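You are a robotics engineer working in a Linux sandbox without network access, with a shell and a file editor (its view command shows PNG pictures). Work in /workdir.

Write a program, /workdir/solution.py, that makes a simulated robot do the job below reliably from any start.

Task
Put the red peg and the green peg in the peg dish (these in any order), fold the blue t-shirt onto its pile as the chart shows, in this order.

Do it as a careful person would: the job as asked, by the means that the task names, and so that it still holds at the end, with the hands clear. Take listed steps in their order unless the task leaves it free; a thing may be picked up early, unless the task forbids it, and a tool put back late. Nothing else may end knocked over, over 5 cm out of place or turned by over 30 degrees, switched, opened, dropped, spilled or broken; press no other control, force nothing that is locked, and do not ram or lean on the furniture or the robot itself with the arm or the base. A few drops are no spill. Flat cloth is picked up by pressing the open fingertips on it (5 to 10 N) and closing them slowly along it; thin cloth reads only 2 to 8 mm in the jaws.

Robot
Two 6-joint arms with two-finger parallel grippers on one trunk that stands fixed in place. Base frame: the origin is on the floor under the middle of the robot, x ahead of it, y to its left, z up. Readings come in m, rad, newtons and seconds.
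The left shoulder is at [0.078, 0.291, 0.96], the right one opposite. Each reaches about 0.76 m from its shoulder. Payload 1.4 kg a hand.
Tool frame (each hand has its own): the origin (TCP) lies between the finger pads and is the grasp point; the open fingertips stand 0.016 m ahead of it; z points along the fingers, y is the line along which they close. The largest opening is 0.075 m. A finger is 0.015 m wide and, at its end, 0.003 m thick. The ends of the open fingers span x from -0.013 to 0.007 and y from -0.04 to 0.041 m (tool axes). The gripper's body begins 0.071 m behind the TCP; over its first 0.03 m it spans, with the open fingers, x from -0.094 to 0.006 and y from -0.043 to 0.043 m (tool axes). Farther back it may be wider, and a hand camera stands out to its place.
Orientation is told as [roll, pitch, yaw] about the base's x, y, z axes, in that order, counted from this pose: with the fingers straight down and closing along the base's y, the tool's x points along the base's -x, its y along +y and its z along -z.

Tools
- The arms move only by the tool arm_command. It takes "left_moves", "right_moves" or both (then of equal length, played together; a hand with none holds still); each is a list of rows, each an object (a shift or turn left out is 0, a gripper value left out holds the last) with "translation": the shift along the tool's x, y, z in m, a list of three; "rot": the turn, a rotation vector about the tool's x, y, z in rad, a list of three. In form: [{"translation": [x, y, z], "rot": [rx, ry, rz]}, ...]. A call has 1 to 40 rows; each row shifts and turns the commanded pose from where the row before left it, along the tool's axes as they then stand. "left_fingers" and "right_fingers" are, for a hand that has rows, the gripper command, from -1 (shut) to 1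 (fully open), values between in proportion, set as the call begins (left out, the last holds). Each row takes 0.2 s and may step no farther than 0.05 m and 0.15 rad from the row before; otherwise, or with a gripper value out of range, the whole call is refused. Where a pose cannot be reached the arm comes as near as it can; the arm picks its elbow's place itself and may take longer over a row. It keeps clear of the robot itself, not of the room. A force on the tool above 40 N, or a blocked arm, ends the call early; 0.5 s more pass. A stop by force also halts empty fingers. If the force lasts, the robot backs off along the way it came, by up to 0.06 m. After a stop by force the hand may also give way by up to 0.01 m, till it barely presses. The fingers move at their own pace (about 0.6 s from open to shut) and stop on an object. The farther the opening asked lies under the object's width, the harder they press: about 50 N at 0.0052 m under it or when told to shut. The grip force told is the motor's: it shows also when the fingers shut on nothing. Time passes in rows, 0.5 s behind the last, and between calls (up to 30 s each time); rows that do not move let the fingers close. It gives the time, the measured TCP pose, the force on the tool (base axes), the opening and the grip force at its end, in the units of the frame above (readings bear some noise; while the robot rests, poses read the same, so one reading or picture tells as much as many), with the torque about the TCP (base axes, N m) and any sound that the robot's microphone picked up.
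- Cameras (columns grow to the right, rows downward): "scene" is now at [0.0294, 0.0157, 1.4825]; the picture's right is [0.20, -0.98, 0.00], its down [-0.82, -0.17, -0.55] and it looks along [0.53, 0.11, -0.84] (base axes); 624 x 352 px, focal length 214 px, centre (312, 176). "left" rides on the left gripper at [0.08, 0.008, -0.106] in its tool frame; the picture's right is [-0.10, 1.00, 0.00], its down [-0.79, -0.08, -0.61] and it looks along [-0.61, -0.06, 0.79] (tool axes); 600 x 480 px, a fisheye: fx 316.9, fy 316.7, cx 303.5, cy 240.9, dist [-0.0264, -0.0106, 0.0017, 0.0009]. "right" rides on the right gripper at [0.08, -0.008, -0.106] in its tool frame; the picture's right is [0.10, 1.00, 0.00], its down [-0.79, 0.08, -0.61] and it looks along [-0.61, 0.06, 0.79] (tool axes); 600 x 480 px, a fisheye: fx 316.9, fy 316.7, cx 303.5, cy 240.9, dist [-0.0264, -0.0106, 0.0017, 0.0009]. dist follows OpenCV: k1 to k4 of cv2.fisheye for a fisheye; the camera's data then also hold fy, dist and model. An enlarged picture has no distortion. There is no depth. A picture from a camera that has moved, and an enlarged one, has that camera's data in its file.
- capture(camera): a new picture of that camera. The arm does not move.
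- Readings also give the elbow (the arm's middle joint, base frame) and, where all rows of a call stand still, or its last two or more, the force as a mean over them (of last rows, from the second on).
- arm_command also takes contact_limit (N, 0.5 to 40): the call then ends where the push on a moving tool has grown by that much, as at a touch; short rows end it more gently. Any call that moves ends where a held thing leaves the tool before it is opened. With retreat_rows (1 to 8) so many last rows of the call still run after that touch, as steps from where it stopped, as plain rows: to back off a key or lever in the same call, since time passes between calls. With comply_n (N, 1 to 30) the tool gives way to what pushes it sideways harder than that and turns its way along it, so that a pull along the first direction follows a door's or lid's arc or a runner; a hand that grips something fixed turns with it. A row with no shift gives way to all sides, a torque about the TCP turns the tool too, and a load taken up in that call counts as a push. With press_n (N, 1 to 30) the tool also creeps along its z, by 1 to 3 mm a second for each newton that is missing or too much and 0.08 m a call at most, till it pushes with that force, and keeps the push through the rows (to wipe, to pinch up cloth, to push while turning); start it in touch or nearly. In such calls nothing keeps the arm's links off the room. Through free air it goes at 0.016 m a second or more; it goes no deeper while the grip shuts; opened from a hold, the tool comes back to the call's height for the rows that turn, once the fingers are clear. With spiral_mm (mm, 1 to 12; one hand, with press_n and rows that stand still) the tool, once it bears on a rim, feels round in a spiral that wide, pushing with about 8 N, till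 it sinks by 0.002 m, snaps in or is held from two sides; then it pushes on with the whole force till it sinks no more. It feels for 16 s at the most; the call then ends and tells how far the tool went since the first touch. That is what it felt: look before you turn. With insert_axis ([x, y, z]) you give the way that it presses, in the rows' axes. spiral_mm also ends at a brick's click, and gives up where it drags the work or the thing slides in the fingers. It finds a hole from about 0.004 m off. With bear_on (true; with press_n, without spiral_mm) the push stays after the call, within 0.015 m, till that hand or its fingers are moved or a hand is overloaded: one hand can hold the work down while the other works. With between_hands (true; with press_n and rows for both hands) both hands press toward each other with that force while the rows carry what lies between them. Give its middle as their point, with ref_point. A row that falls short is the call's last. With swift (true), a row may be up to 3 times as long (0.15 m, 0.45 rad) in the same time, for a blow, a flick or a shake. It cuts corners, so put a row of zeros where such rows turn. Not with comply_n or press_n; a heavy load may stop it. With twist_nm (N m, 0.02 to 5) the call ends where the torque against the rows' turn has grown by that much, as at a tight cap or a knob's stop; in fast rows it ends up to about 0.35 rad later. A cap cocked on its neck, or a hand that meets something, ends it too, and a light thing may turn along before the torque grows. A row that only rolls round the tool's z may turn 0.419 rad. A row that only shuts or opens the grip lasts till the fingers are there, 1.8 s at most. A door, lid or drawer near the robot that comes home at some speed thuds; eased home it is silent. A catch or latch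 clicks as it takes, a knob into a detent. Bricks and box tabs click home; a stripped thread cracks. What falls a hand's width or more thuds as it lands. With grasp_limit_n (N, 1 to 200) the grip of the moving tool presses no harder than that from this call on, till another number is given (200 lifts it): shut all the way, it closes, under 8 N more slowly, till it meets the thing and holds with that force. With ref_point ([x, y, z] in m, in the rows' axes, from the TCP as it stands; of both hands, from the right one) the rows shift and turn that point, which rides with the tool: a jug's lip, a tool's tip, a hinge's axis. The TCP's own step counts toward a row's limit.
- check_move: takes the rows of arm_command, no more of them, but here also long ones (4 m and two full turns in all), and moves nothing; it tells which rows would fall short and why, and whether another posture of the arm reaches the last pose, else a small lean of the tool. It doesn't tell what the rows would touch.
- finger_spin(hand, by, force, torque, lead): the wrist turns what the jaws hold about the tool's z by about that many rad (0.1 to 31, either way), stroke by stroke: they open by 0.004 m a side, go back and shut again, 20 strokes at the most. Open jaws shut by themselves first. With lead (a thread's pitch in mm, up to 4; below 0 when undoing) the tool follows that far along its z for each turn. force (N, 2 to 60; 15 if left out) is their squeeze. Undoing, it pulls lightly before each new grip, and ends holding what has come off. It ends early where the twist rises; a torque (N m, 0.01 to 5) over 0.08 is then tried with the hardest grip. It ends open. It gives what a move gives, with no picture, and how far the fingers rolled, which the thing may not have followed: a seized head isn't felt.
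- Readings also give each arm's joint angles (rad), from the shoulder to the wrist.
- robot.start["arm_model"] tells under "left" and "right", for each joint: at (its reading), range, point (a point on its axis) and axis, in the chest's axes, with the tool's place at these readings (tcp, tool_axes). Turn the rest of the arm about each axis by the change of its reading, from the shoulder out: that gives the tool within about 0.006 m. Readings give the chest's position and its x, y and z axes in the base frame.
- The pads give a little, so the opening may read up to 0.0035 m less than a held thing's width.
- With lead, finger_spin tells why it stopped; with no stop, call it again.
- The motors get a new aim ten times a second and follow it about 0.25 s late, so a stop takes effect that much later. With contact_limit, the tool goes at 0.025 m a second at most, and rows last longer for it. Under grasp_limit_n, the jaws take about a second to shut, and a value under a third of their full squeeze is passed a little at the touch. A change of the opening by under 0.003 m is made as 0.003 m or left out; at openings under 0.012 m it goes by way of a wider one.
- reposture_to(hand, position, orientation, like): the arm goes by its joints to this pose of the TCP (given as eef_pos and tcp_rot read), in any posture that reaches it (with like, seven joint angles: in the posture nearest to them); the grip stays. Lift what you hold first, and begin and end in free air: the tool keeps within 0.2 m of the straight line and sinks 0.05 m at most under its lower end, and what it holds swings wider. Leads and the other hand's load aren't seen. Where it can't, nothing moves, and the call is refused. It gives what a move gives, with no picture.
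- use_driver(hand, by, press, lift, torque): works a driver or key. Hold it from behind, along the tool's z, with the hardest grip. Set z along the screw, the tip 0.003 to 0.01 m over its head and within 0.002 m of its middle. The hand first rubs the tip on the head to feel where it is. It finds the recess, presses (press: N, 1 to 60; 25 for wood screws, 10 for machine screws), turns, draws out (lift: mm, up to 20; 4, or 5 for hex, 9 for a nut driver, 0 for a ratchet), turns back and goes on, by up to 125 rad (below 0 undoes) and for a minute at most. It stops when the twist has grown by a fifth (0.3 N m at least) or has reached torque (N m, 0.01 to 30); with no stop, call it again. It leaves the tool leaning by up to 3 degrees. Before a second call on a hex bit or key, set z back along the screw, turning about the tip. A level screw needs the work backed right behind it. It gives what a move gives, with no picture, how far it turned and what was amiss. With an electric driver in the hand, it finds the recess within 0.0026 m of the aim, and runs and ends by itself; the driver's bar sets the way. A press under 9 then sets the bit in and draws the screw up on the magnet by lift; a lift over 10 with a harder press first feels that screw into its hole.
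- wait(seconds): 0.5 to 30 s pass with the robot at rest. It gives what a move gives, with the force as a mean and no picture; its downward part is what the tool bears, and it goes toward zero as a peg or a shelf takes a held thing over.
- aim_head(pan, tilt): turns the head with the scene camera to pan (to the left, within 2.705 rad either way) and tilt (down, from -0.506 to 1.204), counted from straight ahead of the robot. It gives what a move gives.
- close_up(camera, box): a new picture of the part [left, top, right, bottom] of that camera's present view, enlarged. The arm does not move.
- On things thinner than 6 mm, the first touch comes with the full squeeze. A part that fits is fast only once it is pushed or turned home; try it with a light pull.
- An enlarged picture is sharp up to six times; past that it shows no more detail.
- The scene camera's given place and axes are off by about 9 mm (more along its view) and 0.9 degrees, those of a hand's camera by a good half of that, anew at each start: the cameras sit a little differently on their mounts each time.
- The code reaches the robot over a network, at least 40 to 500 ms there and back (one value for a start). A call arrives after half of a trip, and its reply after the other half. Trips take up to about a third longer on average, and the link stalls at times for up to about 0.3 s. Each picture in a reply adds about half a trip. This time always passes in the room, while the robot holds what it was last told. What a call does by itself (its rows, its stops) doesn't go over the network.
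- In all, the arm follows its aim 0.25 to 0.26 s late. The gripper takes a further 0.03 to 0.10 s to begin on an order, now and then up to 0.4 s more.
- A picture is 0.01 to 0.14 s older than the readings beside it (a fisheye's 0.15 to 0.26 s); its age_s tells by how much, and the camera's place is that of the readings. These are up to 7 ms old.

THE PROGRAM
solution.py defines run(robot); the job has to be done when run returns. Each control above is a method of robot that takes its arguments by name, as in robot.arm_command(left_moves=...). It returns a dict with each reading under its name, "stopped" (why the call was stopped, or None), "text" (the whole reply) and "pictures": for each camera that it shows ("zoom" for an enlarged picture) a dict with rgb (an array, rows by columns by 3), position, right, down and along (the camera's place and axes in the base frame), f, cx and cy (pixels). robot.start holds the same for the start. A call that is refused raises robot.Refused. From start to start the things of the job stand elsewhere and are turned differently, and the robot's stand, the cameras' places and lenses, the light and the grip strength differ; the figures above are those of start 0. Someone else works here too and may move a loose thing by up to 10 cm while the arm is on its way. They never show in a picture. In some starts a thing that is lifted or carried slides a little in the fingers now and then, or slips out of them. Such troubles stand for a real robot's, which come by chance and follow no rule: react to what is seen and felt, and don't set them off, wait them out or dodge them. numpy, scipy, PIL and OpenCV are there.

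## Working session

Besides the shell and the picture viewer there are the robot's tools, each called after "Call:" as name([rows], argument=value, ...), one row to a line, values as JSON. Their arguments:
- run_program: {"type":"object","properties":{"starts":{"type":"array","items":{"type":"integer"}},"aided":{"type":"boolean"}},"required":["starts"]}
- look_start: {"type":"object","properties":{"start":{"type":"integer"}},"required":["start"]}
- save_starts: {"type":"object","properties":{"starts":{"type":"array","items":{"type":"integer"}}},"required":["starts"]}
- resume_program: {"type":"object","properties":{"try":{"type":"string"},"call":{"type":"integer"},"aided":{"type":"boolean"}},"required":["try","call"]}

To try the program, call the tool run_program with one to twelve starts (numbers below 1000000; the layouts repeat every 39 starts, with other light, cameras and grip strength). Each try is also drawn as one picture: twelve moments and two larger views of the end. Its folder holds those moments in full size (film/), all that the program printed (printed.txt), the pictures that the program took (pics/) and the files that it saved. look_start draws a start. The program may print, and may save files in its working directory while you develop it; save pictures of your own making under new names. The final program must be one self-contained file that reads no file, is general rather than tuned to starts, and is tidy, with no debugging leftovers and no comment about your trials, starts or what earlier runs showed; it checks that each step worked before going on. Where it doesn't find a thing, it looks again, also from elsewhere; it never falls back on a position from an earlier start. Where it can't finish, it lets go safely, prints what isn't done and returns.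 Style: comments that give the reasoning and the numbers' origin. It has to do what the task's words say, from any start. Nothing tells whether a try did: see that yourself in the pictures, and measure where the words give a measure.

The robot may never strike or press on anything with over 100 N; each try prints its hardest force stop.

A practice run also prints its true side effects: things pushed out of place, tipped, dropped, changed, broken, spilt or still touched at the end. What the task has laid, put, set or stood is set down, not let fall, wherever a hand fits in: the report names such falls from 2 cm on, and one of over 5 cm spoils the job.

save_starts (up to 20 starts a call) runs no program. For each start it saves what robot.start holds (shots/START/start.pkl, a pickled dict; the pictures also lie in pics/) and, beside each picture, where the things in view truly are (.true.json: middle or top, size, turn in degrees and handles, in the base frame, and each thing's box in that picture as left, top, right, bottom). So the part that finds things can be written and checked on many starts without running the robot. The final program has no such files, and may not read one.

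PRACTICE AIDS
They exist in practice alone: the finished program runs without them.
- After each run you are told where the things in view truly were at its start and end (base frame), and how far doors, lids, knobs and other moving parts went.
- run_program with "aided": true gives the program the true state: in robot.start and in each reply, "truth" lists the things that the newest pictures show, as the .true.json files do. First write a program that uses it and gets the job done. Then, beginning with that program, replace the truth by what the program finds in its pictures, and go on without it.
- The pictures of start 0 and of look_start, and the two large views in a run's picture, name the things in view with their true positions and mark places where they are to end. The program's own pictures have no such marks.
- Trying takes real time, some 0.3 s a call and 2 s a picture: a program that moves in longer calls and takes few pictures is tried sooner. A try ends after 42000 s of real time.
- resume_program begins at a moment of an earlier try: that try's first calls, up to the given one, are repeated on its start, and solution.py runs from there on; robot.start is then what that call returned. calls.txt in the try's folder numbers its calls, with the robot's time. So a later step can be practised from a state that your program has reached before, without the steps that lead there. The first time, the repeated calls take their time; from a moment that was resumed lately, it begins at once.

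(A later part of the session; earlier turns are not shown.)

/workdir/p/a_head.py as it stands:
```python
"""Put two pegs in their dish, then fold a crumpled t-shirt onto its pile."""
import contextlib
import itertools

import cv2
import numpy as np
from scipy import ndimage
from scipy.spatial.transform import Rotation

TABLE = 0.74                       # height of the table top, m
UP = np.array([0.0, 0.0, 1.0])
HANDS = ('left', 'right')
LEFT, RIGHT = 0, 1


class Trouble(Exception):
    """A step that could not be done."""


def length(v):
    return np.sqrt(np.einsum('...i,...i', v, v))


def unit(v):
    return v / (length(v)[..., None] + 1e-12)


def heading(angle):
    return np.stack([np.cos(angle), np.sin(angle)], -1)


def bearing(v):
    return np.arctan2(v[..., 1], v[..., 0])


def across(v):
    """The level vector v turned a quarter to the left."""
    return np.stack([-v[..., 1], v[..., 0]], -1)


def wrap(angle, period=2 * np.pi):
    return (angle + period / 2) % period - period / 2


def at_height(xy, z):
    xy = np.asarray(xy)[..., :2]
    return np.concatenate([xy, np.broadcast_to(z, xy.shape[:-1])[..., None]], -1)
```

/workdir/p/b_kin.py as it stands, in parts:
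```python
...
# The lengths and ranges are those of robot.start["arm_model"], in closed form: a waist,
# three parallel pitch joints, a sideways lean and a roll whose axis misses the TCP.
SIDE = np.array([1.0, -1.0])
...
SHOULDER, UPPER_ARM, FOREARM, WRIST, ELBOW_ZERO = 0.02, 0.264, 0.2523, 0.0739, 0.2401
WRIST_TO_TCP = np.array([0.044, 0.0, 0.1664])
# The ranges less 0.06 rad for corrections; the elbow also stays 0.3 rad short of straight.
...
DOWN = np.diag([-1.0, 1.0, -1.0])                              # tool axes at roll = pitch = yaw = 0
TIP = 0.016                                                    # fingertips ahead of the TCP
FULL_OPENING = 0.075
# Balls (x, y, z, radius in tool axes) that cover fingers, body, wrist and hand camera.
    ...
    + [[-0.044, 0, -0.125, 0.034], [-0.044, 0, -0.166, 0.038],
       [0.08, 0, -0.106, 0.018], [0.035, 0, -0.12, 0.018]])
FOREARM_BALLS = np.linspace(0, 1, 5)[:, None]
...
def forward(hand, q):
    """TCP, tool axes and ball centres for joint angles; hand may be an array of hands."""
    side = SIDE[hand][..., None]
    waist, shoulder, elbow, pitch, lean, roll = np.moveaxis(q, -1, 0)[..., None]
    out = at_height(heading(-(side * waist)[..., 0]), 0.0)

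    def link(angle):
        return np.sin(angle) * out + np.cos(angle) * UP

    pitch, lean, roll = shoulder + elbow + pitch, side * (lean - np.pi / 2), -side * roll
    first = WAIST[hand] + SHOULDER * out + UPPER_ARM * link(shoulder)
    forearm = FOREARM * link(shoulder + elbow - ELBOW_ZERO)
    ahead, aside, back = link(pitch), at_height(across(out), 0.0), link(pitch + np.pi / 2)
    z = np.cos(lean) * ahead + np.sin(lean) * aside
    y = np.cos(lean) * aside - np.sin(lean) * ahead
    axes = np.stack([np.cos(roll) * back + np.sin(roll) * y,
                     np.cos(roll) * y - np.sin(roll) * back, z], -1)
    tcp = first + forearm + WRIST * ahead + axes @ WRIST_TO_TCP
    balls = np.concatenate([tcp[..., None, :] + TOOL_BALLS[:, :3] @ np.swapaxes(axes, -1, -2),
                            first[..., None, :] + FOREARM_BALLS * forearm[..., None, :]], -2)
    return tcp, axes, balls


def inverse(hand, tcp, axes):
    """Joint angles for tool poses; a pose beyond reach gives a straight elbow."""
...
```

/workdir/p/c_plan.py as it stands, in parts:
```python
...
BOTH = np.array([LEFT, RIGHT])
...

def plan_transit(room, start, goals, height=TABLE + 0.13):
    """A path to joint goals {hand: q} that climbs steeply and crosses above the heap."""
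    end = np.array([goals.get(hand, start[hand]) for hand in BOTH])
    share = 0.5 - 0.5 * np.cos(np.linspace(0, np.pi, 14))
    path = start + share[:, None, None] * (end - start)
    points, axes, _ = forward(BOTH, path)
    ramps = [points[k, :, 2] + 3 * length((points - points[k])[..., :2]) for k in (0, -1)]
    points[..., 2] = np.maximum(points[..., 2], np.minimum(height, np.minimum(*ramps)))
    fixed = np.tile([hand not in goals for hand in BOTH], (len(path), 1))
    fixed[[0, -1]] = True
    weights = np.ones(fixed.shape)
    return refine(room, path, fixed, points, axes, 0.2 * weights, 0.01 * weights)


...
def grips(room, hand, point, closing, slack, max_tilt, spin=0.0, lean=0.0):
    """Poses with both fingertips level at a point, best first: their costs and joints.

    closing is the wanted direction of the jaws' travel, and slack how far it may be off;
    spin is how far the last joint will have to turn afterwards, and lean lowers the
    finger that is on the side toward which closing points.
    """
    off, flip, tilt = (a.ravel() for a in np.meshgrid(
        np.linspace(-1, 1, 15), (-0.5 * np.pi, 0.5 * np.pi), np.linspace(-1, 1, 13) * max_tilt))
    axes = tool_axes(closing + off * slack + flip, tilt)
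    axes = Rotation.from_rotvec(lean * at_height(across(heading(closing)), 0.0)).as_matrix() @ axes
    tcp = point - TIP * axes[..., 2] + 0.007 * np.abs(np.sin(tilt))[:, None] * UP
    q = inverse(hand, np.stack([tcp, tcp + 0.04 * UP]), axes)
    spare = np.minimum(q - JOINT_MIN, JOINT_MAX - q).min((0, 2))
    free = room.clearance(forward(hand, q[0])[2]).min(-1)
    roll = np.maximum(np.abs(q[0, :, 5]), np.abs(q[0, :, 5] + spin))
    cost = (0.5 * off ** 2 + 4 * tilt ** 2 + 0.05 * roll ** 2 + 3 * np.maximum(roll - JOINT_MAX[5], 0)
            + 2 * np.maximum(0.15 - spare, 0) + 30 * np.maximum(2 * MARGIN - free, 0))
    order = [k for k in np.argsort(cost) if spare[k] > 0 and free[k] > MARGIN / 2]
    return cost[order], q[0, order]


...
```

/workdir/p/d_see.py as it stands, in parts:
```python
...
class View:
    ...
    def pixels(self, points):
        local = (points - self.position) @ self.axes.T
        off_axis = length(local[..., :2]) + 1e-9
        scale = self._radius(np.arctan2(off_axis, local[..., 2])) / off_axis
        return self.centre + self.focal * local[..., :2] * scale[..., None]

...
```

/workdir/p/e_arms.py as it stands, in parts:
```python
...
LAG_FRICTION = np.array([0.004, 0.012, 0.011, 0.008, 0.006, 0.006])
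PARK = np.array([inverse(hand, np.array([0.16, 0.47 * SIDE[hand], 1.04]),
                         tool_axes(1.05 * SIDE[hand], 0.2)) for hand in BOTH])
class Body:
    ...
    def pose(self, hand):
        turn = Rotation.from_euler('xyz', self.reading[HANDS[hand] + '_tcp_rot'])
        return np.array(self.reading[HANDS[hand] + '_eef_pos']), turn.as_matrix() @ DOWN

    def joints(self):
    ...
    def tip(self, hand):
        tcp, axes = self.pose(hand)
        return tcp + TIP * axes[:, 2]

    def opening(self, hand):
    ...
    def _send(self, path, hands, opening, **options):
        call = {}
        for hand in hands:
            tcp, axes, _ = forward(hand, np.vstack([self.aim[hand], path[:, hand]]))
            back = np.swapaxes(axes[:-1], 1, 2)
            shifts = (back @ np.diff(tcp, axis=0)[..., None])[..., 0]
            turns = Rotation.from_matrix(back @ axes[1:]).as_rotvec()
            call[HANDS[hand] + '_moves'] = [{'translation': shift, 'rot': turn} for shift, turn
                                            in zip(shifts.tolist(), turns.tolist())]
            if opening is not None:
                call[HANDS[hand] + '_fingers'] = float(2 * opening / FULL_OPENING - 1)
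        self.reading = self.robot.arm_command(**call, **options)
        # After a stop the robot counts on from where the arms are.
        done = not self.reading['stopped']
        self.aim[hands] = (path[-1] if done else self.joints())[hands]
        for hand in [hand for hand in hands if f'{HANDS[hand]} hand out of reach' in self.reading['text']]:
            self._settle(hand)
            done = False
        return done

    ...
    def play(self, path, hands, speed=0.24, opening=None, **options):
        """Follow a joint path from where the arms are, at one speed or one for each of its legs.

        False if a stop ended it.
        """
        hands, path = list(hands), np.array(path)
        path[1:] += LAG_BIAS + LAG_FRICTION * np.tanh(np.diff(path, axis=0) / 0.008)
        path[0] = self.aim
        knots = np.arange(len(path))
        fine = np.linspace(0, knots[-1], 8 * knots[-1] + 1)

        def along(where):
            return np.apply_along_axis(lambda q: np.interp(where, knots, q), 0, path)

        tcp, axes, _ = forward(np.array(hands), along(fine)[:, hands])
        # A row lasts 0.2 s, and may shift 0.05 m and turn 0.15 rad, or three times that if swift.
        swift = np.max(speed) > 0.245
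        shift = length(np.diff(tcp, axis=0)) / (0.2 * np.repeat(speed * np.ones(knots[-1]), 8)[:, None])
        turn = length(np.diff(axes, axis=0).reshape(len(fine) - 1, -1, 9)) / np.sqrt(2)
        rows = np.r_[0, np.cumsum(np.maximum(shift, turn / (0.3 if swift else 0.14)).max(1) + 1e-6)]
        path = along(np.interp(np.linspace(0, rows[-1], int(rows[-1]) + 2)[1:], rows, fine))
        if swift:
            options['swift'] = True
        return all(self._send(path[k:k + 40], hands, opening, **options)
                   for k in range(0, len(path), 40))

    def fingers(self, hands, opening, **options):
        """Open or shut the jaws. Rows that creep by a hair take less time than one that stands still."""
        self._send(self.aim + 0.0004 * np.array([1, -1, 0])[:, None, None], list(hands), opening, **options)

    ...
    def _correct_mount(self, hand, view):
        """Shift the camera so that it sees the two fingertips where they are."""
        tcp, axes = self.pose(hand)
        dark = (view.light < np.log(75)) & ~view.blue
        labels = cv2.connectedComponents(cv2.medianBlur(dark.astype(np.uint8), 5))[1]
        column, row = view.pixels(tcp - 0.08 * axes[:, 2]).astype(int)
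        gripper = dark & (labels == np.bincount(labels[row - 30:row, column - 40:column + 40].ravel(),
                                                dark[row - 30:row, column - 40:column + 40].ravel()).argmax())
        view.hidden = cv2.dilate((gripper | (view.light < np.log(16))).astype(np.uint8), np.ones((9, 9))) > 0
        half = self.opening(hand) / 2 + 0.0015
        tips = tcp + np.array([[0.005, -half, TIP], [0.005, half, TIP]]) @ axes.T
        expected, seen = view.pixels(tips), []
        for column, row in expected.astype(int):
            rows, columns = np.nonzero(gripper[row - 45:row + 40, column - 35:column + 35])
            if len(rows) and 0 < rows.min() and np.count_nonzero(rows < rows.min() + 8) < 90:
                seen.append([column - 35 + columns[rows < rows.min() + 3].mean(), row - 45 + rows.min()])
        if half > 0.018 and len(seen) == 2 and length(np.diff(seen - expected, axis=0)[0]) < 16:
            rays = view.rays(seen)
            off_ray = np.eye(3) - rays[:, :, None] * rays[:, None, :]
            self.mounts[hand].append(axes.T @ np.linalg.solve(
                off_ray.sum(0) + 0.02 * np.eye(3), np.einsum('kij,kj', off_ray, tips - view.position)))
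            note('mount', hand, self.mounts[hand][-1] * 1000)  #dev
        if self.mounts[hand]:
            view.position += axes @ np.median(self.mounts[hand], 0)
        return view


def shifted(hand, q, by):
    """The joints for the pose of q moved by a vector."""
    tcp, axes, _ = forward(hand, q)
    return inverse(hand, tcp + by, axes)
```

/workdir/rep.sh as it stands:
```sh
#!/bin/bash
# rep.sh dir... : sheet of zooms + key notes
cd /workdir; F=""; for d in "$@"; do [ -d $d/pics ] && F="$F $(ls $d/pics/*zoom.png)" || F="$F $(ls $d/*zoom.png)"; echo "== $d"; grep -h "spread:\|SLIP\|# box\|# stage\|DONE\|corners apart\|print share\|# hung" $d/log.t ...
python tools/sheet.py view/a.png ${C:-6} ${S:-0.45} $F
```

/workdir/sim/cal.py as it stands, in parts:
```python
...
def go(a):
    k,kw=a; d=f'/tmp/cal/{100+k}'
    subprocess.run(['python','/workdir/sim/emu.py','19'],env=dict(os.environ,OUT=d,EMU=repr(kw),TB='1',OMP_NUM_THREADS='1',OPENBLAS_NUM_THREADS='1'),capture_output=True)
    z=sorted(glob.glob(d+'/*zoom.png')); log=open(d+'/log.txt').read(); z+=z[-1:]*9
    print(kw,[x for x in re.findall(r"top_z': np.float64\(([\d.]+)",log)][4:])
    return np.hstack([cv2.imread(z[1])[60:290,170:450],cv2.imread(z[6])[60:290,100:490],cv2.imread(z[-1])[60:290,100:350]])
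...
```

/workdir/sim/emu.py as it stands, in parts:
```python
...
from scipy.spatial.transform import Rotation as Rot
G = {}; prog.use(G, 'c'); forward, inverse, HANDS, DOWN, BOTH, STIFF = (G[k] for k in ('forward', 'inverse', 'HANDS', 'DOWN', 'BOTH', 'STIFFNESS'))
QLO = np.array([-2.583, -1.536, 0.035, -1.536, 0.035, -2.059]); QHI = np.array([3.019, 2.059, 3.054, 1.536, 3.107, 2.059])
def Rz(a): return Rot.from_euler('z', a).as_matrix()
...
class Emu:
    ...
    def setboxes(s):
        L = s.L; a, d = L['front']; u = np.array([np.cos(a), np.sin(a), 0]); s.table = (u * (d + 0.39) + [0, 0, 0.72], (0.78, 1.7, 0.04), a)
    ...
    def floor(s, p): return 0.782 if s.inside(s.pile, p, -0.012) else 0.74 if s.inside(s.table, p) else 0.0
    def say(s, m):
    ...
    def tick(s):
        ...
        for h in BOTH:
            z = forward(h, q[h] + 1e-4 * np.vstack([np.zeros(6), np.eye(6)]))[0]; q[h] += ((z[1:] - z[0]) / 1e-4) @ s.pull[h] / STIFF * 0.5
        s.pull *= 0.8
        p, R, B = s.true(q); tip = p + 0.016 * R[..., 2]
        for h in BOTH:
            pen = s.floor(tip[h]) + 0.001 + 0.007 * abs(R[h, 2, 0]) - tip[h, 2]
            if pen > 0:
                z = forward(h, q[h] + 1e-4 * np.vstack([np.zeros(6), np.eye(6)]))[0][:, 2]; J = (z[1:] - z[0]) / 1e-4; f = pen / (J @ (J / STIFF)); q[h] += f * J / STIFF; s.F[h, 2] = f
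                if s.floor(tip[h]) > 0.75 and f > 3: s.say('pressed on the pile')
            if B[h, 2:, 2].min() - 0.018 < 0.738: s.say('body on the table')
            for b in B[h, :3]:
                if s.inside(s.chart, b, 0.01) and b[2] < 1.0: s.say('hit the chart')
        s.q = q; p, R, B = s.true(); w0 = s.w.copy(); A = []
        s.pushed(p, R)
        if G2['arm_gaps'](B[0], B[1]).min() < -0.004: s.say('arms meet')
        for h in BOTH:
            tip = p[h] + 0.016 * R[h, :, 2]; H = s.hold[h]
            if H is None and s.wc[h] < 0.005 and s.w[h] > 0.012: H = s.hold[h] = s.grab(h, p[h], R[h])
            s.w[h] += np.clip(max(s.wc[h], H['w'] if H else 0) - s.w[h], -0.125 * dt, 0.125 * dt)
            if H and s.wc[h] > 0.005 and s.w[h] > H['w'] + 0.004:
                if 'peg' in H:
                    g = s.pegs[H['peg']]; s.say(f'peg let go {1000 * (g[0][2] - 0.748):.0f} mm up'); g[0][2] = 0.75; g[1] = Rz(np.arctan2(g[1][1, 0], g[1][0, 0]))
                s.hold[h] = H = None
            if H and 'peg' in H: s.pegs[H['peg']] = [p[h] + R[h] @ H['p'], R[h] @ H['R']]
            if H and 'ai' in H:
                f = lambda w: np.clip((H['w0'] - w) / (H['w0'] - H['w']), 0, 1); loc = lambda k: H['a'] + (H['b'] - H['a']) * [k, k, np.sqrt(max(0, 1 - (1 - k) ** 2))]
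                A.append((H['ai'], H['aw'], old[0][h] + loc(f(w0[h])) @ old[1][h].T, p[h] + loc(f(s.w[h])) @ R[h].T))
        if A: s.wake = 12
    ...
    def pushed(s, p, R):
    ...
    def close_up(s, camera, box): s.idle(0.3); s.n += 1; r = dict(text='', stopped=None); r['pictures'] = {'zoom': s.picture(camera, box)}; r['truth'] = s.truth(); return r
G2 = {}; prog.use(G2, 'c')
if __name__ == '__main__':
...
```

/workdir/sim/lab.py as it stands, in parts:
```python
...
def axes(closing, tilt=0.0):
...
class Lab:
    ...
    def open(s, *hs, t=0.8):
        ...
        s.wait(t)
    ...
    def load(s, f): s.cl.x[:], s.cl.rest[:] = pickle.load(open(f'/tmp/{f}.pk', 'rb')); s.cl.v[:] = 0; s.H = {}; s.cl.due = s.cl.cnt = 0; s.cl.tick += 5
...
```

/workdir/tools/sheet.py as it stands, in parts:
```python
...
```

```bash
cd /workdir; ls runs; diff /tmp/h_fold_foldline.py p/h_fold.py | head -150; ls start0/pics
```

```text
003_start6
004_start6
005_start0
005_start12
005_start16
005_start17
005_start21
005_start22
005_start23
005_start29
005_start3
005_start33
005_start36
005_start8
006_start2
006_start25
006_start4
006_start5
006_start6
006_start8
007_start2
007_start25
007_start32
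007_start38
007_start4
007_start5
008_start1
008_start10
008_start14
008_start15
008_start7
008_start9
009_start1
009_start10
009_start14
009_start15
009_start7
009_start9
010_start11
010_start13
010_start18
010_start19
010_start2
010_start20
010_start24
010_start25
010_start26
010_start4
010_start5
010_start6
011_start20
011_start22
011_start27
011_start28
011_start30
011_start31
011_start32
011_start34
011_start35
011_start37
011_start38
011_start8
012_start13
012_start15
012_start19
012_start2
012_start20
012_start5
013_start2
014_start5
015_start19
016_start19
017_start19
018_start19
019_start19
020_start19
020_start20
020_start21
021_start19
022_start12
022_start16
022_start17
022_start19
022_start28
022_start4
022_start6
022_start7
101,102c101,108
< def lay_out(body, stage, holds, widest, shift):
<     """Lift the shirt by one side and lay it down toward the robot; the face to the robot goes down.
---
> def faces_robot(body):
>     """Whether the head sees the print of the shirt that hangs between the hands."""
>     view, shares = body.scene(), np.linspace(0, 1, 100)[:, None]
>     line = body.tip(LEFT) + shares * (body.tip(RIGHT) - body.tip(LEFT))
>     pixels = view.pixels(line - np.linspace(0.03, 0.27, 70)[:, None, None] * UP)
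>     columns, rows = np.moveaxis(np.clip(pixels, 0, np.array(view.blue.shape[::-1]) - 1).astype(int), -1, 0)
>     note('print share', view.sun[rows, columns].mean())  #dev
>     return view.sun[rows, columns].mean() > 0.003
104,105c110,115
<     holds tells how far from the shirt's middle line each hand has it. What hangs over beyond
<     the hands comes to lie on top.
---
> 
> def lay_out(body, table, stage, sleeve_hand, beyond):
>     """Lay the shirt down toward the robot, held by one side; the face to the robot goes down.
> 
>     If that is the print, and it is known how far each hand holds it beyond the side seam, they
>     also fold that side back over the shirt. Returns whether they did.
107c117
<     spread = hang_out(body, stage.at(0.26), stage.along, TABLE + 0.3 + max(holds), widest)
---
>     spread = hang_out(body, stage.at(0.255), stage.along, TABLE + 0.43, 0.38)
109c119,120
<     tracks, turns = {}, {}
---
>     folding = beyond is not None and faces_robot(body)
>     fold, tracks, alongs = -FOLDED_WIDTH / 2, {}, SIDE * spread / 2 - 0.025 * SIDE[sleeve_hand]
111,117c122,144
<         # The way falls by less than 45 degrees, so that the cloth is drawn out flat.
<         way = [(0.26, 0.275 + holds[hand]), (0.23, 0.225 + holds[hand]), (-0.095, max(holds[hand] - 0.08, 0.018)), (-0.105, 0.01)]
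<         tracks[hand] = [at_height(stage.at(out, SIDE[hand] * spread / 2 + shift), TABLE + TIP + height) for out, height in way]
<         turns[hand] = leaned(body.pinched[hand], -stage.out, LAY_LEAN)
<     carry(body, tracks, turns, speed=0.3)
<     look(body, 'down')  #dev
<     let_go(body, BOTH, 0.025)
---
>         hold = HALF_BODY - 0.01 + beyond[hand] if beyond else SLEEVE_HOLD if hand == sleeve_hand else HEM_HOLD
>         # The hands run ahead of the cloth at first, so that its far tips are drawn out flat.
>         way = [(0.255, 0.255 + hold), (0.23, 0.215 + hold), (-0.02, 0.07 + hold), (fold - 0.01, hold + fold + 0.01)]
>         if not folding:
>             way.append((fold - 0.02, 0.015))
>         tracks[hand] = [at_height(stage.at(out, alongs[hand]), TABLE + TIP + height) for out, height in way]
>     carry(body, tracks, speed=0.3)
>     if folding:
>         edge, out, seen = straight_side(find_shirt(body, table, stage.middle)[1], stage.out)
>         note('far seam', (edge - stage.middle) @ stage.out, np.degrees(bearing(out) - bearing(stage.out)), 'seen', seen)  #dev
>         if seen < 0.05 or (edge - stage.middle) @ stage.out < 0.07:
>             edge, out = stage.at(0.137), stage.out
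>         spots = {}
>         for hand in BOTH:
>             tip = body.tip(hand)
>             short = ((edge + np.median(body.offsets[hand], 0) - tip[:2]) @ out - FOLDED_WIDTH + beyond[hand]
>                      - NEAR_LOOP[int(hand == sleeve_hand)])
>             spots[hand], tracks[hand] = tip[:2] + short * out, [at_height(tip[:2] + 0.8 * short * out, TABLE + 0.05)]
>             note('near fold', hand, 'beyond', beyond[hand], 'short', short, 'edge', (edge - stage.middle) @ out)  #dev
>         carry(body, tracks, speed=0.15)
>         carry(body, {hand: [at_height(spot, TABLE + TIP + 0.012)] for hand, spot in spots.items()}, speed=0.15)
>         look(body, 'down')  #dev
>     let_go(body, BOTH)
119,130c146
< 
< 
< def fold_line(cloth, out, sleeve_hand):
<     """Picks at both ends of the line on which the far side is to be folded, or None if it is not smooth."""
<     seam, out, straight = straight_side(cloth, out)
<     up = SIDE[sleeve_hand] * across(out)
<     line = seam - (HALF_BODY - FOLDED_WIDTH / 2) * out + np.arange(-0.4, 0.4, CELL)[:, None] * up
<     line = line[sample(cloth.astype(float), line) > 0.5]
<     note('fold line', len(line) * CELL, 'seam', straight)  #dev
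<     if straight < 0.12 or abs(len(line) * CELL - 0.41) > 0.035:
<         return None
<     return {1 - sleeve_hand: (line[0] + 0.018 * up, bearing(out), 0.4), sleeve_hand: (line[-1] - 0.022 * up, bearing(out), 0.4)}
---
>     return folding
187,188c203,205
<     for hand in BOTH:
<         aside = -SIDE[hand] * (wide / 2 - SHOULDER_IN)
---
>     chest = points[np.abs(points @ up - (long / 2 - 0.05)) < 0.012] @ across(up)
>     for hand, edge in zip(BOTH, np.percentile(chest, [1, 99])):
>         aside = edge + SIDE[hand] * SHOULDER_IN
190c207
<         picks[hand] = (middle + aside * across(up) + (top - SHOULDER_DOWN) * up, bearing(up) - SIDE[hand] * 0.3, 0.6)
---
>         picks[hand] = (middle + aside * across(up) + (top - SHOULDER_DOWN) * up, bearing(up) - SIDE[hand] * 0.7, 0.3)
324c341
<                 picks = fold_line(cloth, stage.out, sleeve_hand)
---
>                 picks = far_corners(cloth, stage.out, sleeve_hand)
326,327c343,344
<                 points = pinch(body, cloth, picks)
<                 lay_out(body, stage, [FOLDED_WIDTH / 2] * 2, length(points[LEFT] - points[RIGHT]) + 0.01, 0.0)
---
>                 seam, out, _ = straight_side(cloth, stage.out)
>                 beyond = {hand: np.clip((point - seam) @ out, -0.03, 0.06) for hand, point in pinch(body, cloth, picks).items()}
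329c346,347
<                 sleeve_hand = take_a_side(body, table, stage)
---
>                 sleeve_hand, beyond = take_a_side(body, table, stage), None
>             if not lay_out(body, table, stage, sleeve_hand, beyond):
000_left.json
000_left.png
000_right.json
000_right.png
000_scene.json
000_scene.png
```

View /workdir/start0/pics/000_scene.png

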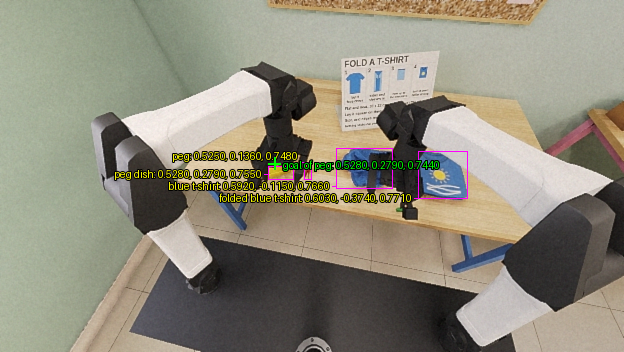

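```bash
cd /workdir; rm -f view/a.png; C=7 S=0.3 ./rep.sh runs/012_start13 runs/012_start15 runs/012_start19 runs/012_start2 runs/012_start20 runs/012_start5 | cut -c1-700; python -c "
import cv2; print(cv2.imread('view/a.png').shape)"
```

```text
== runs/012_start13
PEGS DONE|stage [0.36  0.165] -0.0 cost 0.0996|hung 0.34|SLIP the cloth is out of reach|hung 0.455|hung 0.48|hung 0.25|SLIP the cloth is out of reach|hung 0.35|hung 0.465|

== runs/012_start15
PEGS DONE|stage [0.38 0.  ] -0.0 cost 0.0243|hung 0.53|hung 0.205|SLIP the cloth is not in the fingers|hung 0.455|hung 0.39|hung 0.43|

== runs/012_start19
PEGS DONE|stage [0.38 0.  ] -0.0 cost 0.0243|hung 0.49|hung 0.2|corners apart 0.0978 area 0.0584|hung 0.465|hung 0.225|corners apart 0.3163 area 0.1127|

== runs/012_start2
PEGS DONE|stage [0.38  0.015] -0.0 cost 0.0247|hung 0.41|hung 0.58|hung 0.27|SLIP the cloth is out of reach|hung 0.37|hung 0.555|hung 0.29|

== runs/012_start20
PEGS DONE|stage [0.38 0.  ] -0.0 cost 0.0243|hung 0.49|hung 0.215|corners apart 0.1296 area 0.0724|hung 0.51|hung 0.29|

== runs/012_start5
PEGS DONE|stage [0.38  0.015] -0.0 cost 0.0247|hung 0.375|hung 0.51|hung 0.2|corners apart 0.0244 area 0.0755|SLIP the cloth is not in the fingers|corners apart 0.0244 area 0.076|SLIP the cloth is not in the fingers|corners apart 0.0251 area 0.0766|SLIP the cloth is not in the fingers|corners apart 0.0251 area 0.0766|SLIP the cloth is not in the fingers|

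(1060, 1309, 3)
```

View /workdir/view/a.png

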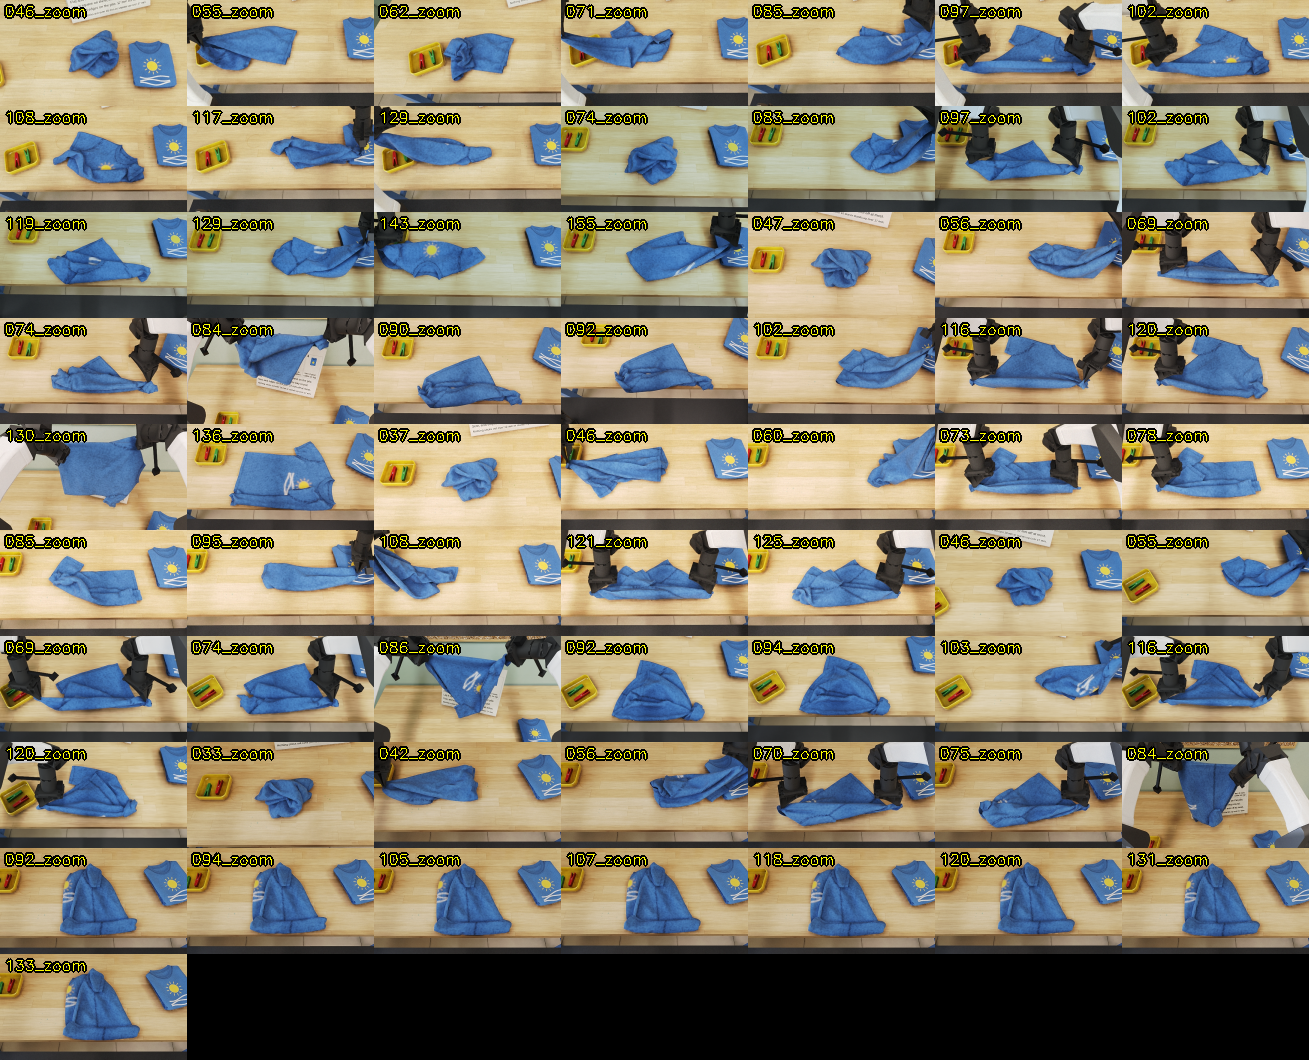

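```bash
cd /workdir; rm -f view/a.png; C=5 S=0.42 ./rep.sh runs/021_start19 runs/017_start19 | cut -c1-1200; python -c "
import cv2; print(cv2.imread('view/a.png').shape)"; cat runs/012_start19/calls.txt | sed -n '105,140p' | cut -c1-150
```

```text
== runs/021_start19
stage [0.38 0.  ] -0.0 cost 0.0243|corners apart 0.3178 area 0.1126|print share 0.0114|spread: area 0.105 length 0.4181 span 0.3304 widths [0.251 0.247] straight 0.316 neat True hem skew 1.3139|ALL DONE|

== runs/017_start19
stage [0.38 0.  ] -0.0 cost 0.0243|corners apart 0.3178 area 0.1126|print share 0.013|spread: area 0.1079 length 0.4251 span 0.3384 widths [0.247 0.249] straight 0.36 neat True hem skew -1.2319|ALL DONE|

(1036, 1310, 3)
105 150.1 s capture
106 152.5 s arm_command
107 153.6 s arm_command
108 156.2 s arm_command
109 157.1 s arm_command
110 158.3 s arm_command
111 158.5 s close_up
112 161.7 s arm_command
113 163.0 s arm_command
114 164.2 s arm_command
115 167.3 s arm_command
116 167.6 s close_up
117 170.4 s arm_command
118 170.7 s capture
119 171.1 s capture
120 173.3 s arm_command
121 179.1 s arm_command
```

View /workdir/view/a.png

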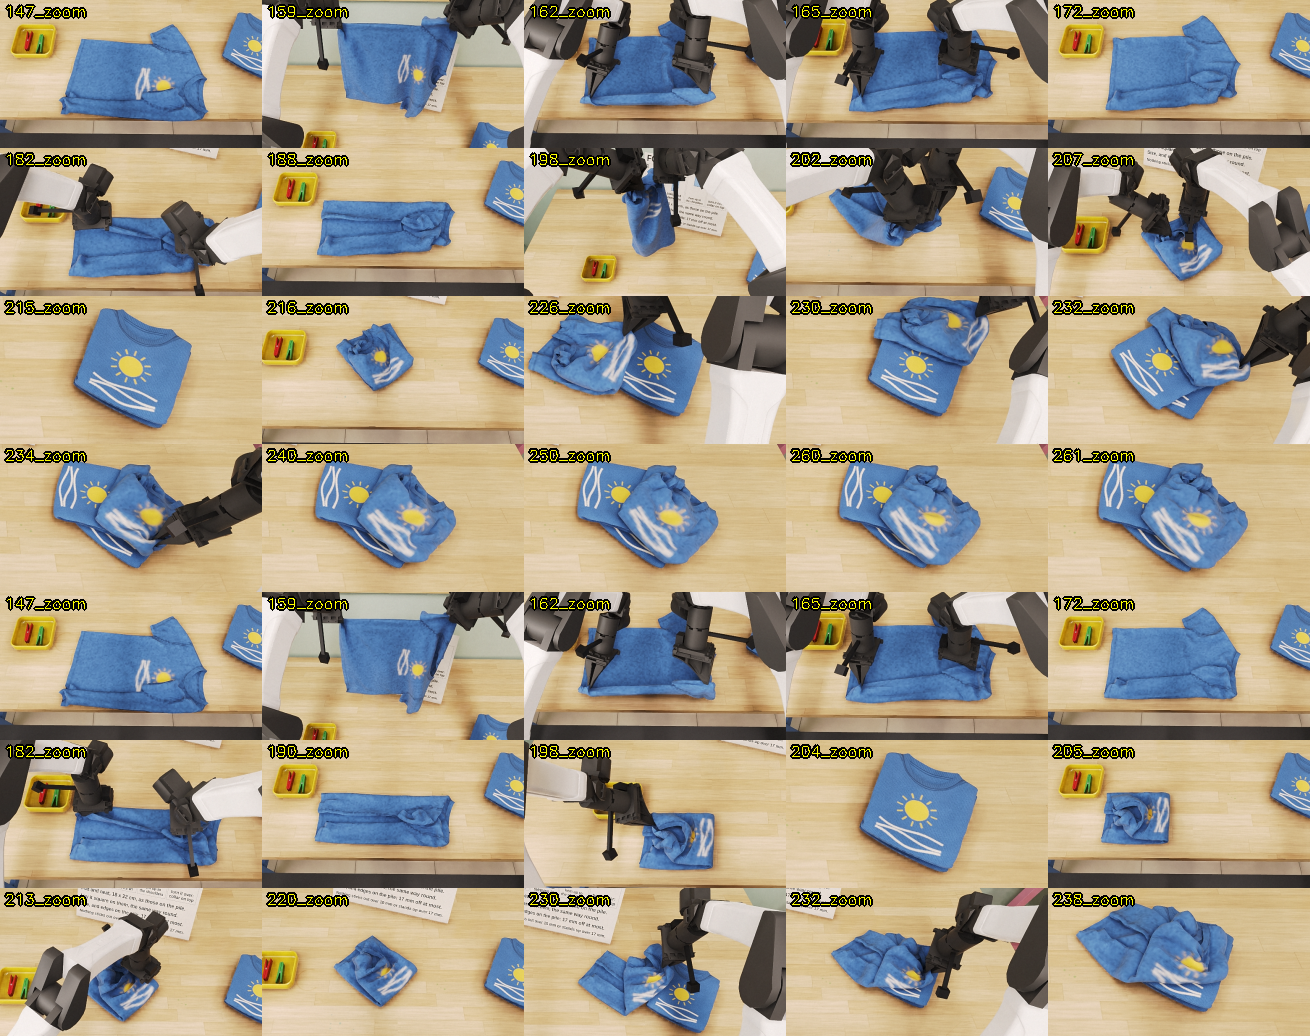

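```bash
cd /workdir; grep -v "joint\|^$" runs/022_start7/log.txt | cut -c1-220 | sed -n 1,70p; python - <<'E'
import pickle,numpy as np
np.set_printoptions(precision=2,suppress=True,linewidth=200)
L=pickle.load(open('/workdir/sim/layouts.pkl','rb'))
for n in range(39):
    l=L[n]; print(n,'front',np.array(l['front']),'heap',np.array(l['heap'][:2]),'pile',np.array(l['pile'][:2]),round(np.degrees(l['pile'][2])),'dish',np.array(l['dish'][:2]),'chart',np.array(l['chart']))
E
```

```text
   # mount 0 [ 0.152  3.764 -0.493]
   # mount 1 [-0.796  3.685  5.813]
   # transit fault -0.0
  1 t=1.7 cpu 0.0 real 5 arm_command left_moves=5 right_moves=5 swift=True
      l p=[0.164 0.471 1.037] F=[1.8, 1.5, 1.9] w=0.075
      r p=[ 0.162 -0.473  1.04 ] F=[1.0, -1.7, 0.3] w=0.075
   # lag mm [ 4.  2. -3.] [ 3. -4. -0.] mrad [-22.  -4.  -9.  20. -14. -17.] [-10. -12.   7.  11. -14.  -8.]
  2 t=2.9 cpu 0.0 real 4 aim_head pan=0.0 tilt=1.0
  3 t=None cpu 0.0 real 1 capture camera=scene
  4 t=None cpu 0.4 real 3 close_up camera=scene box=[390, 128, 469, 200]
  5 t=None cpu 0.1 real 2 close_up camera=scene box=[351, 106, 505, 234]
   # pile [ 0.552 -0.393] -8.0718 [0.181 0.156]
   # TRUE [('peg di', [0.458, 0.348, 0.755], 75.0)]
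  6 t=None cpu 0.2 real 3 close_up camera=scene box=[128, 127, 294, 275]
   # dish [0.458 0.331] 74.6275 [0.121 0.112]
   # TRUE [('peg di', [0.458, 0.348, 0.755], 75.0)]
   # transit fault -0.0
  7 t=6.6 cpu 0.2 real 6 arm_command right_moves=5 right_fingers=1.0 swift=True
      r p=[ 0.484 -0.381  0.856] F=[-5.8, 1.7, -1.2] w=0.075
   # lag mm [1. 1. 0.] mrad [-1. -4.  8. -5.  4. -5.]
   # press fault 0.0003
  8 t=8.4 cpu 0.0 real 7 arm_command right_moves=5
      r p=[ 0.483 -0.382  0.794] F=[-2.9, 1.5, 5.1] w=0.0749
   # lag mm [ 7. -1. 20.] mrad [ -1.  39.  15. -21.  -1.  -3.]
  9 t=None cpu 0.0 real 3 capture camera=right
 10 t=10.3 cpu 0.0 real 11 arm_command right_moves=5
      r p=[ 0.46  -0.379  0.794] F=[6.1, -0.4, 4.8] w=0.0749
   # lag mm [28. -5. 11.] mrad [-5. 12. 45. 43. -6.  4.]
 11 t=None cpu 0.0 real 2 capture camera=right
   # lead fault 0.0006
 12 t=11.6 cpu 0.0 real 7 arm_command right_moves=2
      r p=[ 0.461 -0.379  0.856] F=[-1.6, 0.5, -2.0] w=0.075
   # lag mm [-2.  0. -5.] mrad [-1. -9. -6.  5. -3.  1.]
   # transit fault -0.0
 13 t=13.3 cpu 0.0 real 7 arm_command right_moves=5 swift=True
      r p=[ 0.161 -0.47   1.044] F=[1.2, 0.7, 1.3] w=0.075
   # lag mm [ 1. -1.  3.] mrad [-12.   6.  10.   3. -13.  -4.]
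 14 t=None cpu 0.0 real 1 close_up camera=scene box=[347, 109, 504, 241]
   # pile [ 0.534 -0.392] -9.2177 [0.182 0.156]
   # TRUE [('peg di', [0.458, 0.348, 0.755], 75.0)]
   # transit fault -0.0
 15 t=15.4 cpu 0.2 real 6 arm_command right_moves=5 right_fingers=1.0 swift=True
      r p=[ 0.462 -0.375  0.854] F=[-4.8, 1.0, -1.1] w=0.075
   # lag mm [-2.  5. -2.] mrad [ -9.  20. -43.  29.   3. -15.]
   # press fault 0.0001
 16 t=17.9 cpu 0.0 real 12 arm_command right_moves=9
      r p=[ 0.463 -0.377  0.789] F=[-0.9, 2.1, 18.2] w=0.0748
   # lag mm [15. -1. 49.] mrad [ -6. 100.  38. -76.  -5. -10.]
 17 t=None cpu 0.0 real 3 capture camera=right
 18 t=20.2 cpu 0.0 real 13 arm_command right_moves=6
      r p=[ 0.457 -0.376  0.789] F=[4.7, 0.7, 17.5] w=0.0748
   # lag mm [52. -9. 38.] mrad [-10.  79.  64.  55. -18.  -7.]
 19 t=None cpu 0.0 real 3 capture camera=right
   # lead fault 0.0005
 20 t=21.7 cpu 0.0 real 10 arm_command right_moves=3
      r p=[ 0.46  -0.376  0.85 ] F=[-0.4, 0.2, -1.2] w=0.075
   # lag mm [-0.  0. -6.] mrad [ -3. -18.   2.   4.  -6.  -0.]
   # transit fault -0.0
 21 t=23.4 cpu 0.0 real 9 arm_command right_moves=5 swift=True
      r p=[ 0.159 -0.468  1.042] F=[-0.1, 0.2, 1.3] w=0.075
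   # lag mm [-1.  1.  2.] mrad [ -8.  19.  -4.   5. -12.  -6.]
 22 t=None cpu 0.0 real 2 close_up camera=scene box=[348, 113, 505, 247]
   # pile [ 0.523 -0.392] -10.3636 [0.182 0.157]
   # TRUE [('peg di', [0.458, 0.348, 0.755], 75.0)]
0 front [0.01 0.38] heap [ 0.59 -0.12] pile [ 0.6  -0.37] -88 dish [0.53 0.28] chart [ 0.85 -0.16  0.36]
1 front [0.01 0.34] heap [0.6  0.18] pile [ 0.52 -0.21] -94 dish [0.45 0.46] chart [0.85 0.13 0.13]
2 front [0.   0.24] heap [0.46 0.1 ] pile [ 0.46 -0.34] -86 dish [0.48 0.43] chart [ 0.77 -0.07  0.23]
3 front [0.   0.19] heap [ 0.42 -0.11] pile [ 0.37 -0.47] -93 dish [0.28 0.13] chart [ 0.62 -0.15 -0.26]
4 front [0.01 0.28] heap [ 0.47 -0.05] pile [ 0.54 -0.37] -101 dish [0.45 0.41] chart [0.79 0.05 0.27]
5 front [-0.01  0.22] heap [0.44 0.11] pile [ 0.47 -0.34] -71 dish [0.48 0.43] chart [ 0.75 -0.02  0.16]
6 front [0.  0.3] heap [0.54 0.01] pile [ 0.64 -0.37] -78 dish [0.37 0.46] chart [ 0.81  0.05 -0.24]
7 front [-0.01  0.33] heap [ 0.57 -0.11] pile [ 0.56 -0.38] -96 dish [0.46 0.35] chart [ 0.87 -0.08  0.08]
8 front [-0.01  0.18] heap [0.45 0.16] pile [ 0.42 -0.22] -77 dish [0.25 0.53] chart [ 0.68  0.12 -0.32]
9 front [0.   0.21] heap [0.49 0.11] pile [ 0.46 -0.29] -117 dish [0.38 0.35] chart [ 0.67  0.24 -0.11]
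10 front [-0.01  0.26] heap [0.49 0.16] pile [ 0.56 -0.24] -66 dish [0.34 0.43] chart [ 0.76  0.18 -0.03]
11 front [0.03 0.21] heap [0.46 0.09] pile [ 0.41 -0.15] -73 dish [0.36 0.47] chart [ 0.76  0.2  -0.06]
12 front [0.  0.1] heap [0.4  0.12] pile [ 0.41 -0.12] -83 dish [0.3  0.39] chart [0.64 0.2  0.04]
13 front [0.   0.23] heap [0.49 0.04] pile [ 0.43 -0.19] -89 dish [0.37 0.49] chart [ 0.73 -0.03  0.33]
14 front [0.02 0.2 ] heap [0.45 0.17] pile [ 0.36 -0.25] -102 dish [0.35 0.56] chart [0.7  0.15 0.09]
15 front [-0.02  0.25] heap [ 0.39 -0.05] pile [ 0.46 -0.39] -88 dish [0.48 0.33] chart [ 0.74 -0.08 -0.22]
16 front [0.01 0.22] heap [ 0.43 -0.19] pile [ 0.45 -0.55] -90 dish [0.4  0.11] chart [ 0.7  -0.3   0.35]
17 front [-0.01  0.23] heap [ 0.44 -0.1 ] pile [ 0.56 -0.49] -105 dish [0.48 0.23] chart [ 0.77 -0.04 -0.14]
18 front [0.  0.1] heap [0.41 0.11] pile [ 0.42 -0.14] -73 dish [0.38 0.53] chart [0.66 0.04 0.18]
19 front [-0.01  0.24] heap [0.46 0.  ] pile [ 0.47 -0.41] -120 dish [0.48 0.33] chart [ 0.76 -0.01 -0.29]
20 front [0.   0.24] heap [ 0.46 -0.08] pile [ 0.52 -0.41] -91 dish [0.36 0.33] chart [ 0.74  0.   -0.26]
21 front [0.  0.1] heap [0.36 0.13] pile [ 0.46 -0.1 ] -92 dish [0.34 0.39] chart [0.75 0.11 0.16]
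22 front [-0.78  0.15] heap [ 0.42 -0.19] pile [ 0.11 -0.41] -141 dish [0.61 0.2 ] chart [ 0.55 -0.42 -0.46]
23 front [-0.78  0.24] heap [ 0.46 -0.23] pile [ 0.24 -0.45] -119 dish [0.68 0.11] chart [ 0.62 -0.41 -0.55]
24 front [0.01 0.29] heap [0.56 0.17] pile [ 0.56 -0.23] -108 dish [0.53 0.53] chart [0.85 0.23 0.17]
25 front [0.  0.2] heap [0.44 0.13] pile [ 0.48 -0.33] -83 dish [0.43 0.43] chart [ 0.69  0.09 -0.31]
26 front [0.   0.27] heap [0.52 0.06] pile [ 0.46 -0.25] -77 dish [0.42 0.39] chart [ 0.77  0.2  -0.1 ]
27 front [0.   0.24] heap [0.46 0.03] pile [ 0.51 -0.27] -111 dish [0.48 0.38] chart [ 0.73 -0.05  0.27]
28 front [0.   0.29] heap [0.51 0.06] pile [ 0.65 -0.37] -81 dish [0.53 0.38] chart [0.81 0.05 0.23]
29 front [-0.78  0.34] heap [ 0.51 -0.35] pile [ 0.17 -0.65] -140 dish [0.64 0.02] chart [ 0.62 -0.64 -0.97]
30 front [-0.02  0.28] heap [ 0.51 -0.04] pile [ 0.53 -0.4 ] -90 dish [0.41 0.26] chart [ 0.75 -0.14  0.17]
31 front [0.   0.29] heap [0.56 0.15] pile [ 0.51 -0.25] -112 dish [0.41 0.55] chart [ 0.76  0.06 -0.15]
32 front [0.  0.1] heap [ 0.4  -0.02] pile [ 0.43 -0.35] -88 dish [0.38 0.38] chart [ 0.63 -0.01 -0.13]
33 front [-0.79  0.22] heap [ 0.36 -0.34] pile [ 0.15 -0.51] -143 dish [ 0.49 -0.06] chart [ 0.49 -0.46 -0.81]
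34 front [-0.02  0.28] heap [0.55 0.2 ] pile [ 0.57 -0.1 ] -104 dish [0.52 0.5 ] chart [ 0.8   0.19 -0.05]
35 front [-0.01  0.28] heap [0.49 0.08] pile [ 0.56 -0.34] -59 dish [0.53 0.43] chart [0.81 0.12 0.29]
36 front [-0.01  0.22] heap [ 0.41 -0.16] pile [ 0.39 -0.52] -115 dish [0.48 0.23] chart [ 0.75 -0.29  0.16]
37 front [0.   0.19] heap [0.45 0.  ] pile [ 0.41 -0.38] -102 dish [0.43 0.38] chart [ 0.66  0.01 -0.25]
38 front [0.   0.19] heap [ 0.43 -0.06] pile [ 0.45 -0.42] -88 dish [0.43 0.28] chart [ 0.69 -0.21  0.11]
```

```bash
cd /workdir; mkdir -p old; cp -r p old/p_022; cp e.py old/e_021.py; cat p/a_head.py p/b_kin.py p/c_plan.py > sim/frozen.py
python - <<'E'
import re
def sub(f, a, b, n=1):
    s=open(f).read(); assert s.count(a)>=1, (f,a); open(f,'w').write(s.replace(a,b) if n==0 else s.replace(a,b,n))
sub('sim/emu.py', "G = {}; prog.use(G, 'c');", "G = {}; exec(open('/workdir/sim/frozen.py').read(), G);")
sub('sim/emu.py', "G2 = {}; prog.use(G2, 'c')", "G2 = G")
# press-drag in the emulator
sub('sim/emu.py', "        s.pushed(p, R)\n", """        s.pushed(p, R)
        for h in BOTH:
            t = p[h] + 0.016 * R[h, :, 2]
            if s.F[h, 2] > 2.5 and s.floor(t) > 0.75 and not s.hold[h] and s.w[h] > 0.06:
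                t0 = old[0][h] + 0.016 * old[1][h, :, 2]; a = Rot.from_matrix(R[h] @ old[1][h].T).as_rotvec()[2]; b = s.L['pile']
                b[0], b[1] = t[:2] + Rz(a)[:2, :2] @ (np.array(b[:2]) - t0[:2]); b[2] += a; s.setboxes()
""")
sub('sim/emu.py', "                if s.floor(tip[h]) > 0.75 and f > 3: s.say('pressed on the pile')\n", "")
f='p/b_kin.py'
sub(f, "a roll whose axis misses the TCP.", "a roll whose axis misses the fingers.\n# All places of a hand in this program are those of its tip, the middle between the fingertips.")
sub(f, "WRIST_TO_TCP = np.array([0.044, 0.0, 0.1664])", "TIP = 0.016                                                    # fingertips ahead of the TCP\nWRIST_TO_TIP = np.array([0.044, 0.0, 0.1664 + TIP])")
sub(f, "TIP = 0.016                                                    # fingertips ahead of the TCP\nFULL", "FULL")
sub(f, "[0.035, 0, -0.12, 0.018]])", "[0.035, 0, -0.12, 0.018]]) - [0, 0, TIP, 0]")
sub(f, "WRIST_TO_TCP", "WRIST_TO_TIP", 0); sub(f, "tcp", "tip", 0); sub(f, '"""TCP, tool', '"""Tip, tool')
f='p/c_plan.py'
sub(f, "tcp = point - TIP * axes[..., 2] + 0.007", "tip = point + 0.007"); sub(f, "tcp", "tip", 0); sub(f, "TCPs", "tips", 0)
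sub(f, "height=TABLE + 0.13", "height=TABLE + 0.115")
f='p/e_arms.py'
sub(f, "np.array([0.16, 0.47 * SIDE[hand], 1.04])", "np.array([0.162, 0.473 * SIDE[hand], 1.024])")
sub(f, """        turn = Rotation.from_euler('xyz', self.reading[HANDS[hand] + '_tcp_rot'])
        return np.array(self.reading[HANDS[hand] + '_eef_pos']), turn.as_matrix() @ DOWN
""", """        axes = Rotation.from_euler('xyz', self.reading[HANDS[hand] + '_tcp_rot']).as_matrix() @ DOWN
        return self.reading[HANDS[hand] + '_eef_pos'] + TIP * axes[:, 2], axes
""")
sub(f, """        tcp, axes = self.pose(hand)
        return tcp + TIP * axes[:, 2]
""", """        return self.pose(hand)[0]
""")
sub(f, """            tcp, axes, _ = forward(hand, np.vstack([self.aim[hand], path[:, hand]]))
""", """            tip, axes, _ = forward(hand, np.vstack([self.aim[hand], path[:, hand]]))
""")
sub(f, "np.diff(tcp, axis=0)[..., None]", "np.diff(tip - TIP * axes[..., 2], axis=0)[..., None]")
sub(f, "tcp, axes, _ = forward(np.array(hands), along(fine)[:, hands])", "tip, axes, _ = forward(np.array(hands), along(fine)[:, hands])")
sub(f, "shift = length(np.diff(tcp, axis=0)) / (0.2 * np.repeat(speed * np.ones(knots[-1]), 8)[:, None])", "shift = length(np.diff(tip - TIP * axes[..., 2], axis=0))\n        shift /= 0.2 * np.repeat(speed * np.ones(knots[-1]), 8)[:, None]")
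sub(f, "TCPs", "tips", 0)
sub(f, "        tcp, axes = self.pose(hand)\n        dark", "        tip, axes = self.pose(hand)\n        dark")
sub(f, "view.pixels(tcp - 0.08 * axes[:, 2])", "view.pixels(tip - 0.096 * axes[:, 2])")
sub(f, "tips = tcp + np.array([[0.005, -half, TIP], [0.005, half, TIP]]) @ axes.T", "tips = tip + np.array([[0.005, -half, 0], [0.005, half, 0]]) @ axes.T")
sub(f, """    tcp, axes, _ = forward(hand, q)
    return inverse(hand, tcp + by, axes)""", """    tip, axes, _ = forward(hand, q)
    return inverse(hand, tip + by, axes)""")
E
grep -n "tcp\|TCP" p/[a-f]_[!p]*.py p/c_plan.py p/f_pegs.py; ls /tmp/*.py | tail -20; ls -t /tmp/*.py | head -5
```

```text
p/b_kin.py:8:TIP = 0.016                                                    # fingertips ahead of the TCP
p/e_arms.py:22:        axes = Rotation.from_euler('xyz', self.reading[HANDS[hand] + '_tcp_rot']).as_matrix() @ DOWN
p/e_arms.py:62:                                                   orientation=self.reading[name + '_tcp_rot'])
/tmp/sol_5708.py
/tmp/sol_5709.py
/tmp/sol_6278.py
/tmp/sol_6307.py
/tmp/sol_7102.py
/tmp/sol_7361.py
/tmp/sol_7413.py
/tmp/sol_7483.py
/tmp/sol_7520.py
/tmp/sol_7661.py
/tmp/sol_7869.py
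/tmp/sol_7944.py
/tmp/sol_8481.py
/tmp/sol_8703.py
/tmp/sol_8766.py
/tmp/sol_9067.py
/tmp/sol_9268.py
/tmp/sol_9427.py
/tmp/sol_9898.py
/tmp/t.py
/tmp/t.py
/tmp/fit.py
/tmp/sol_10302.py
/tmp/sol_10225.py
/tmp/sol_10075.py
```

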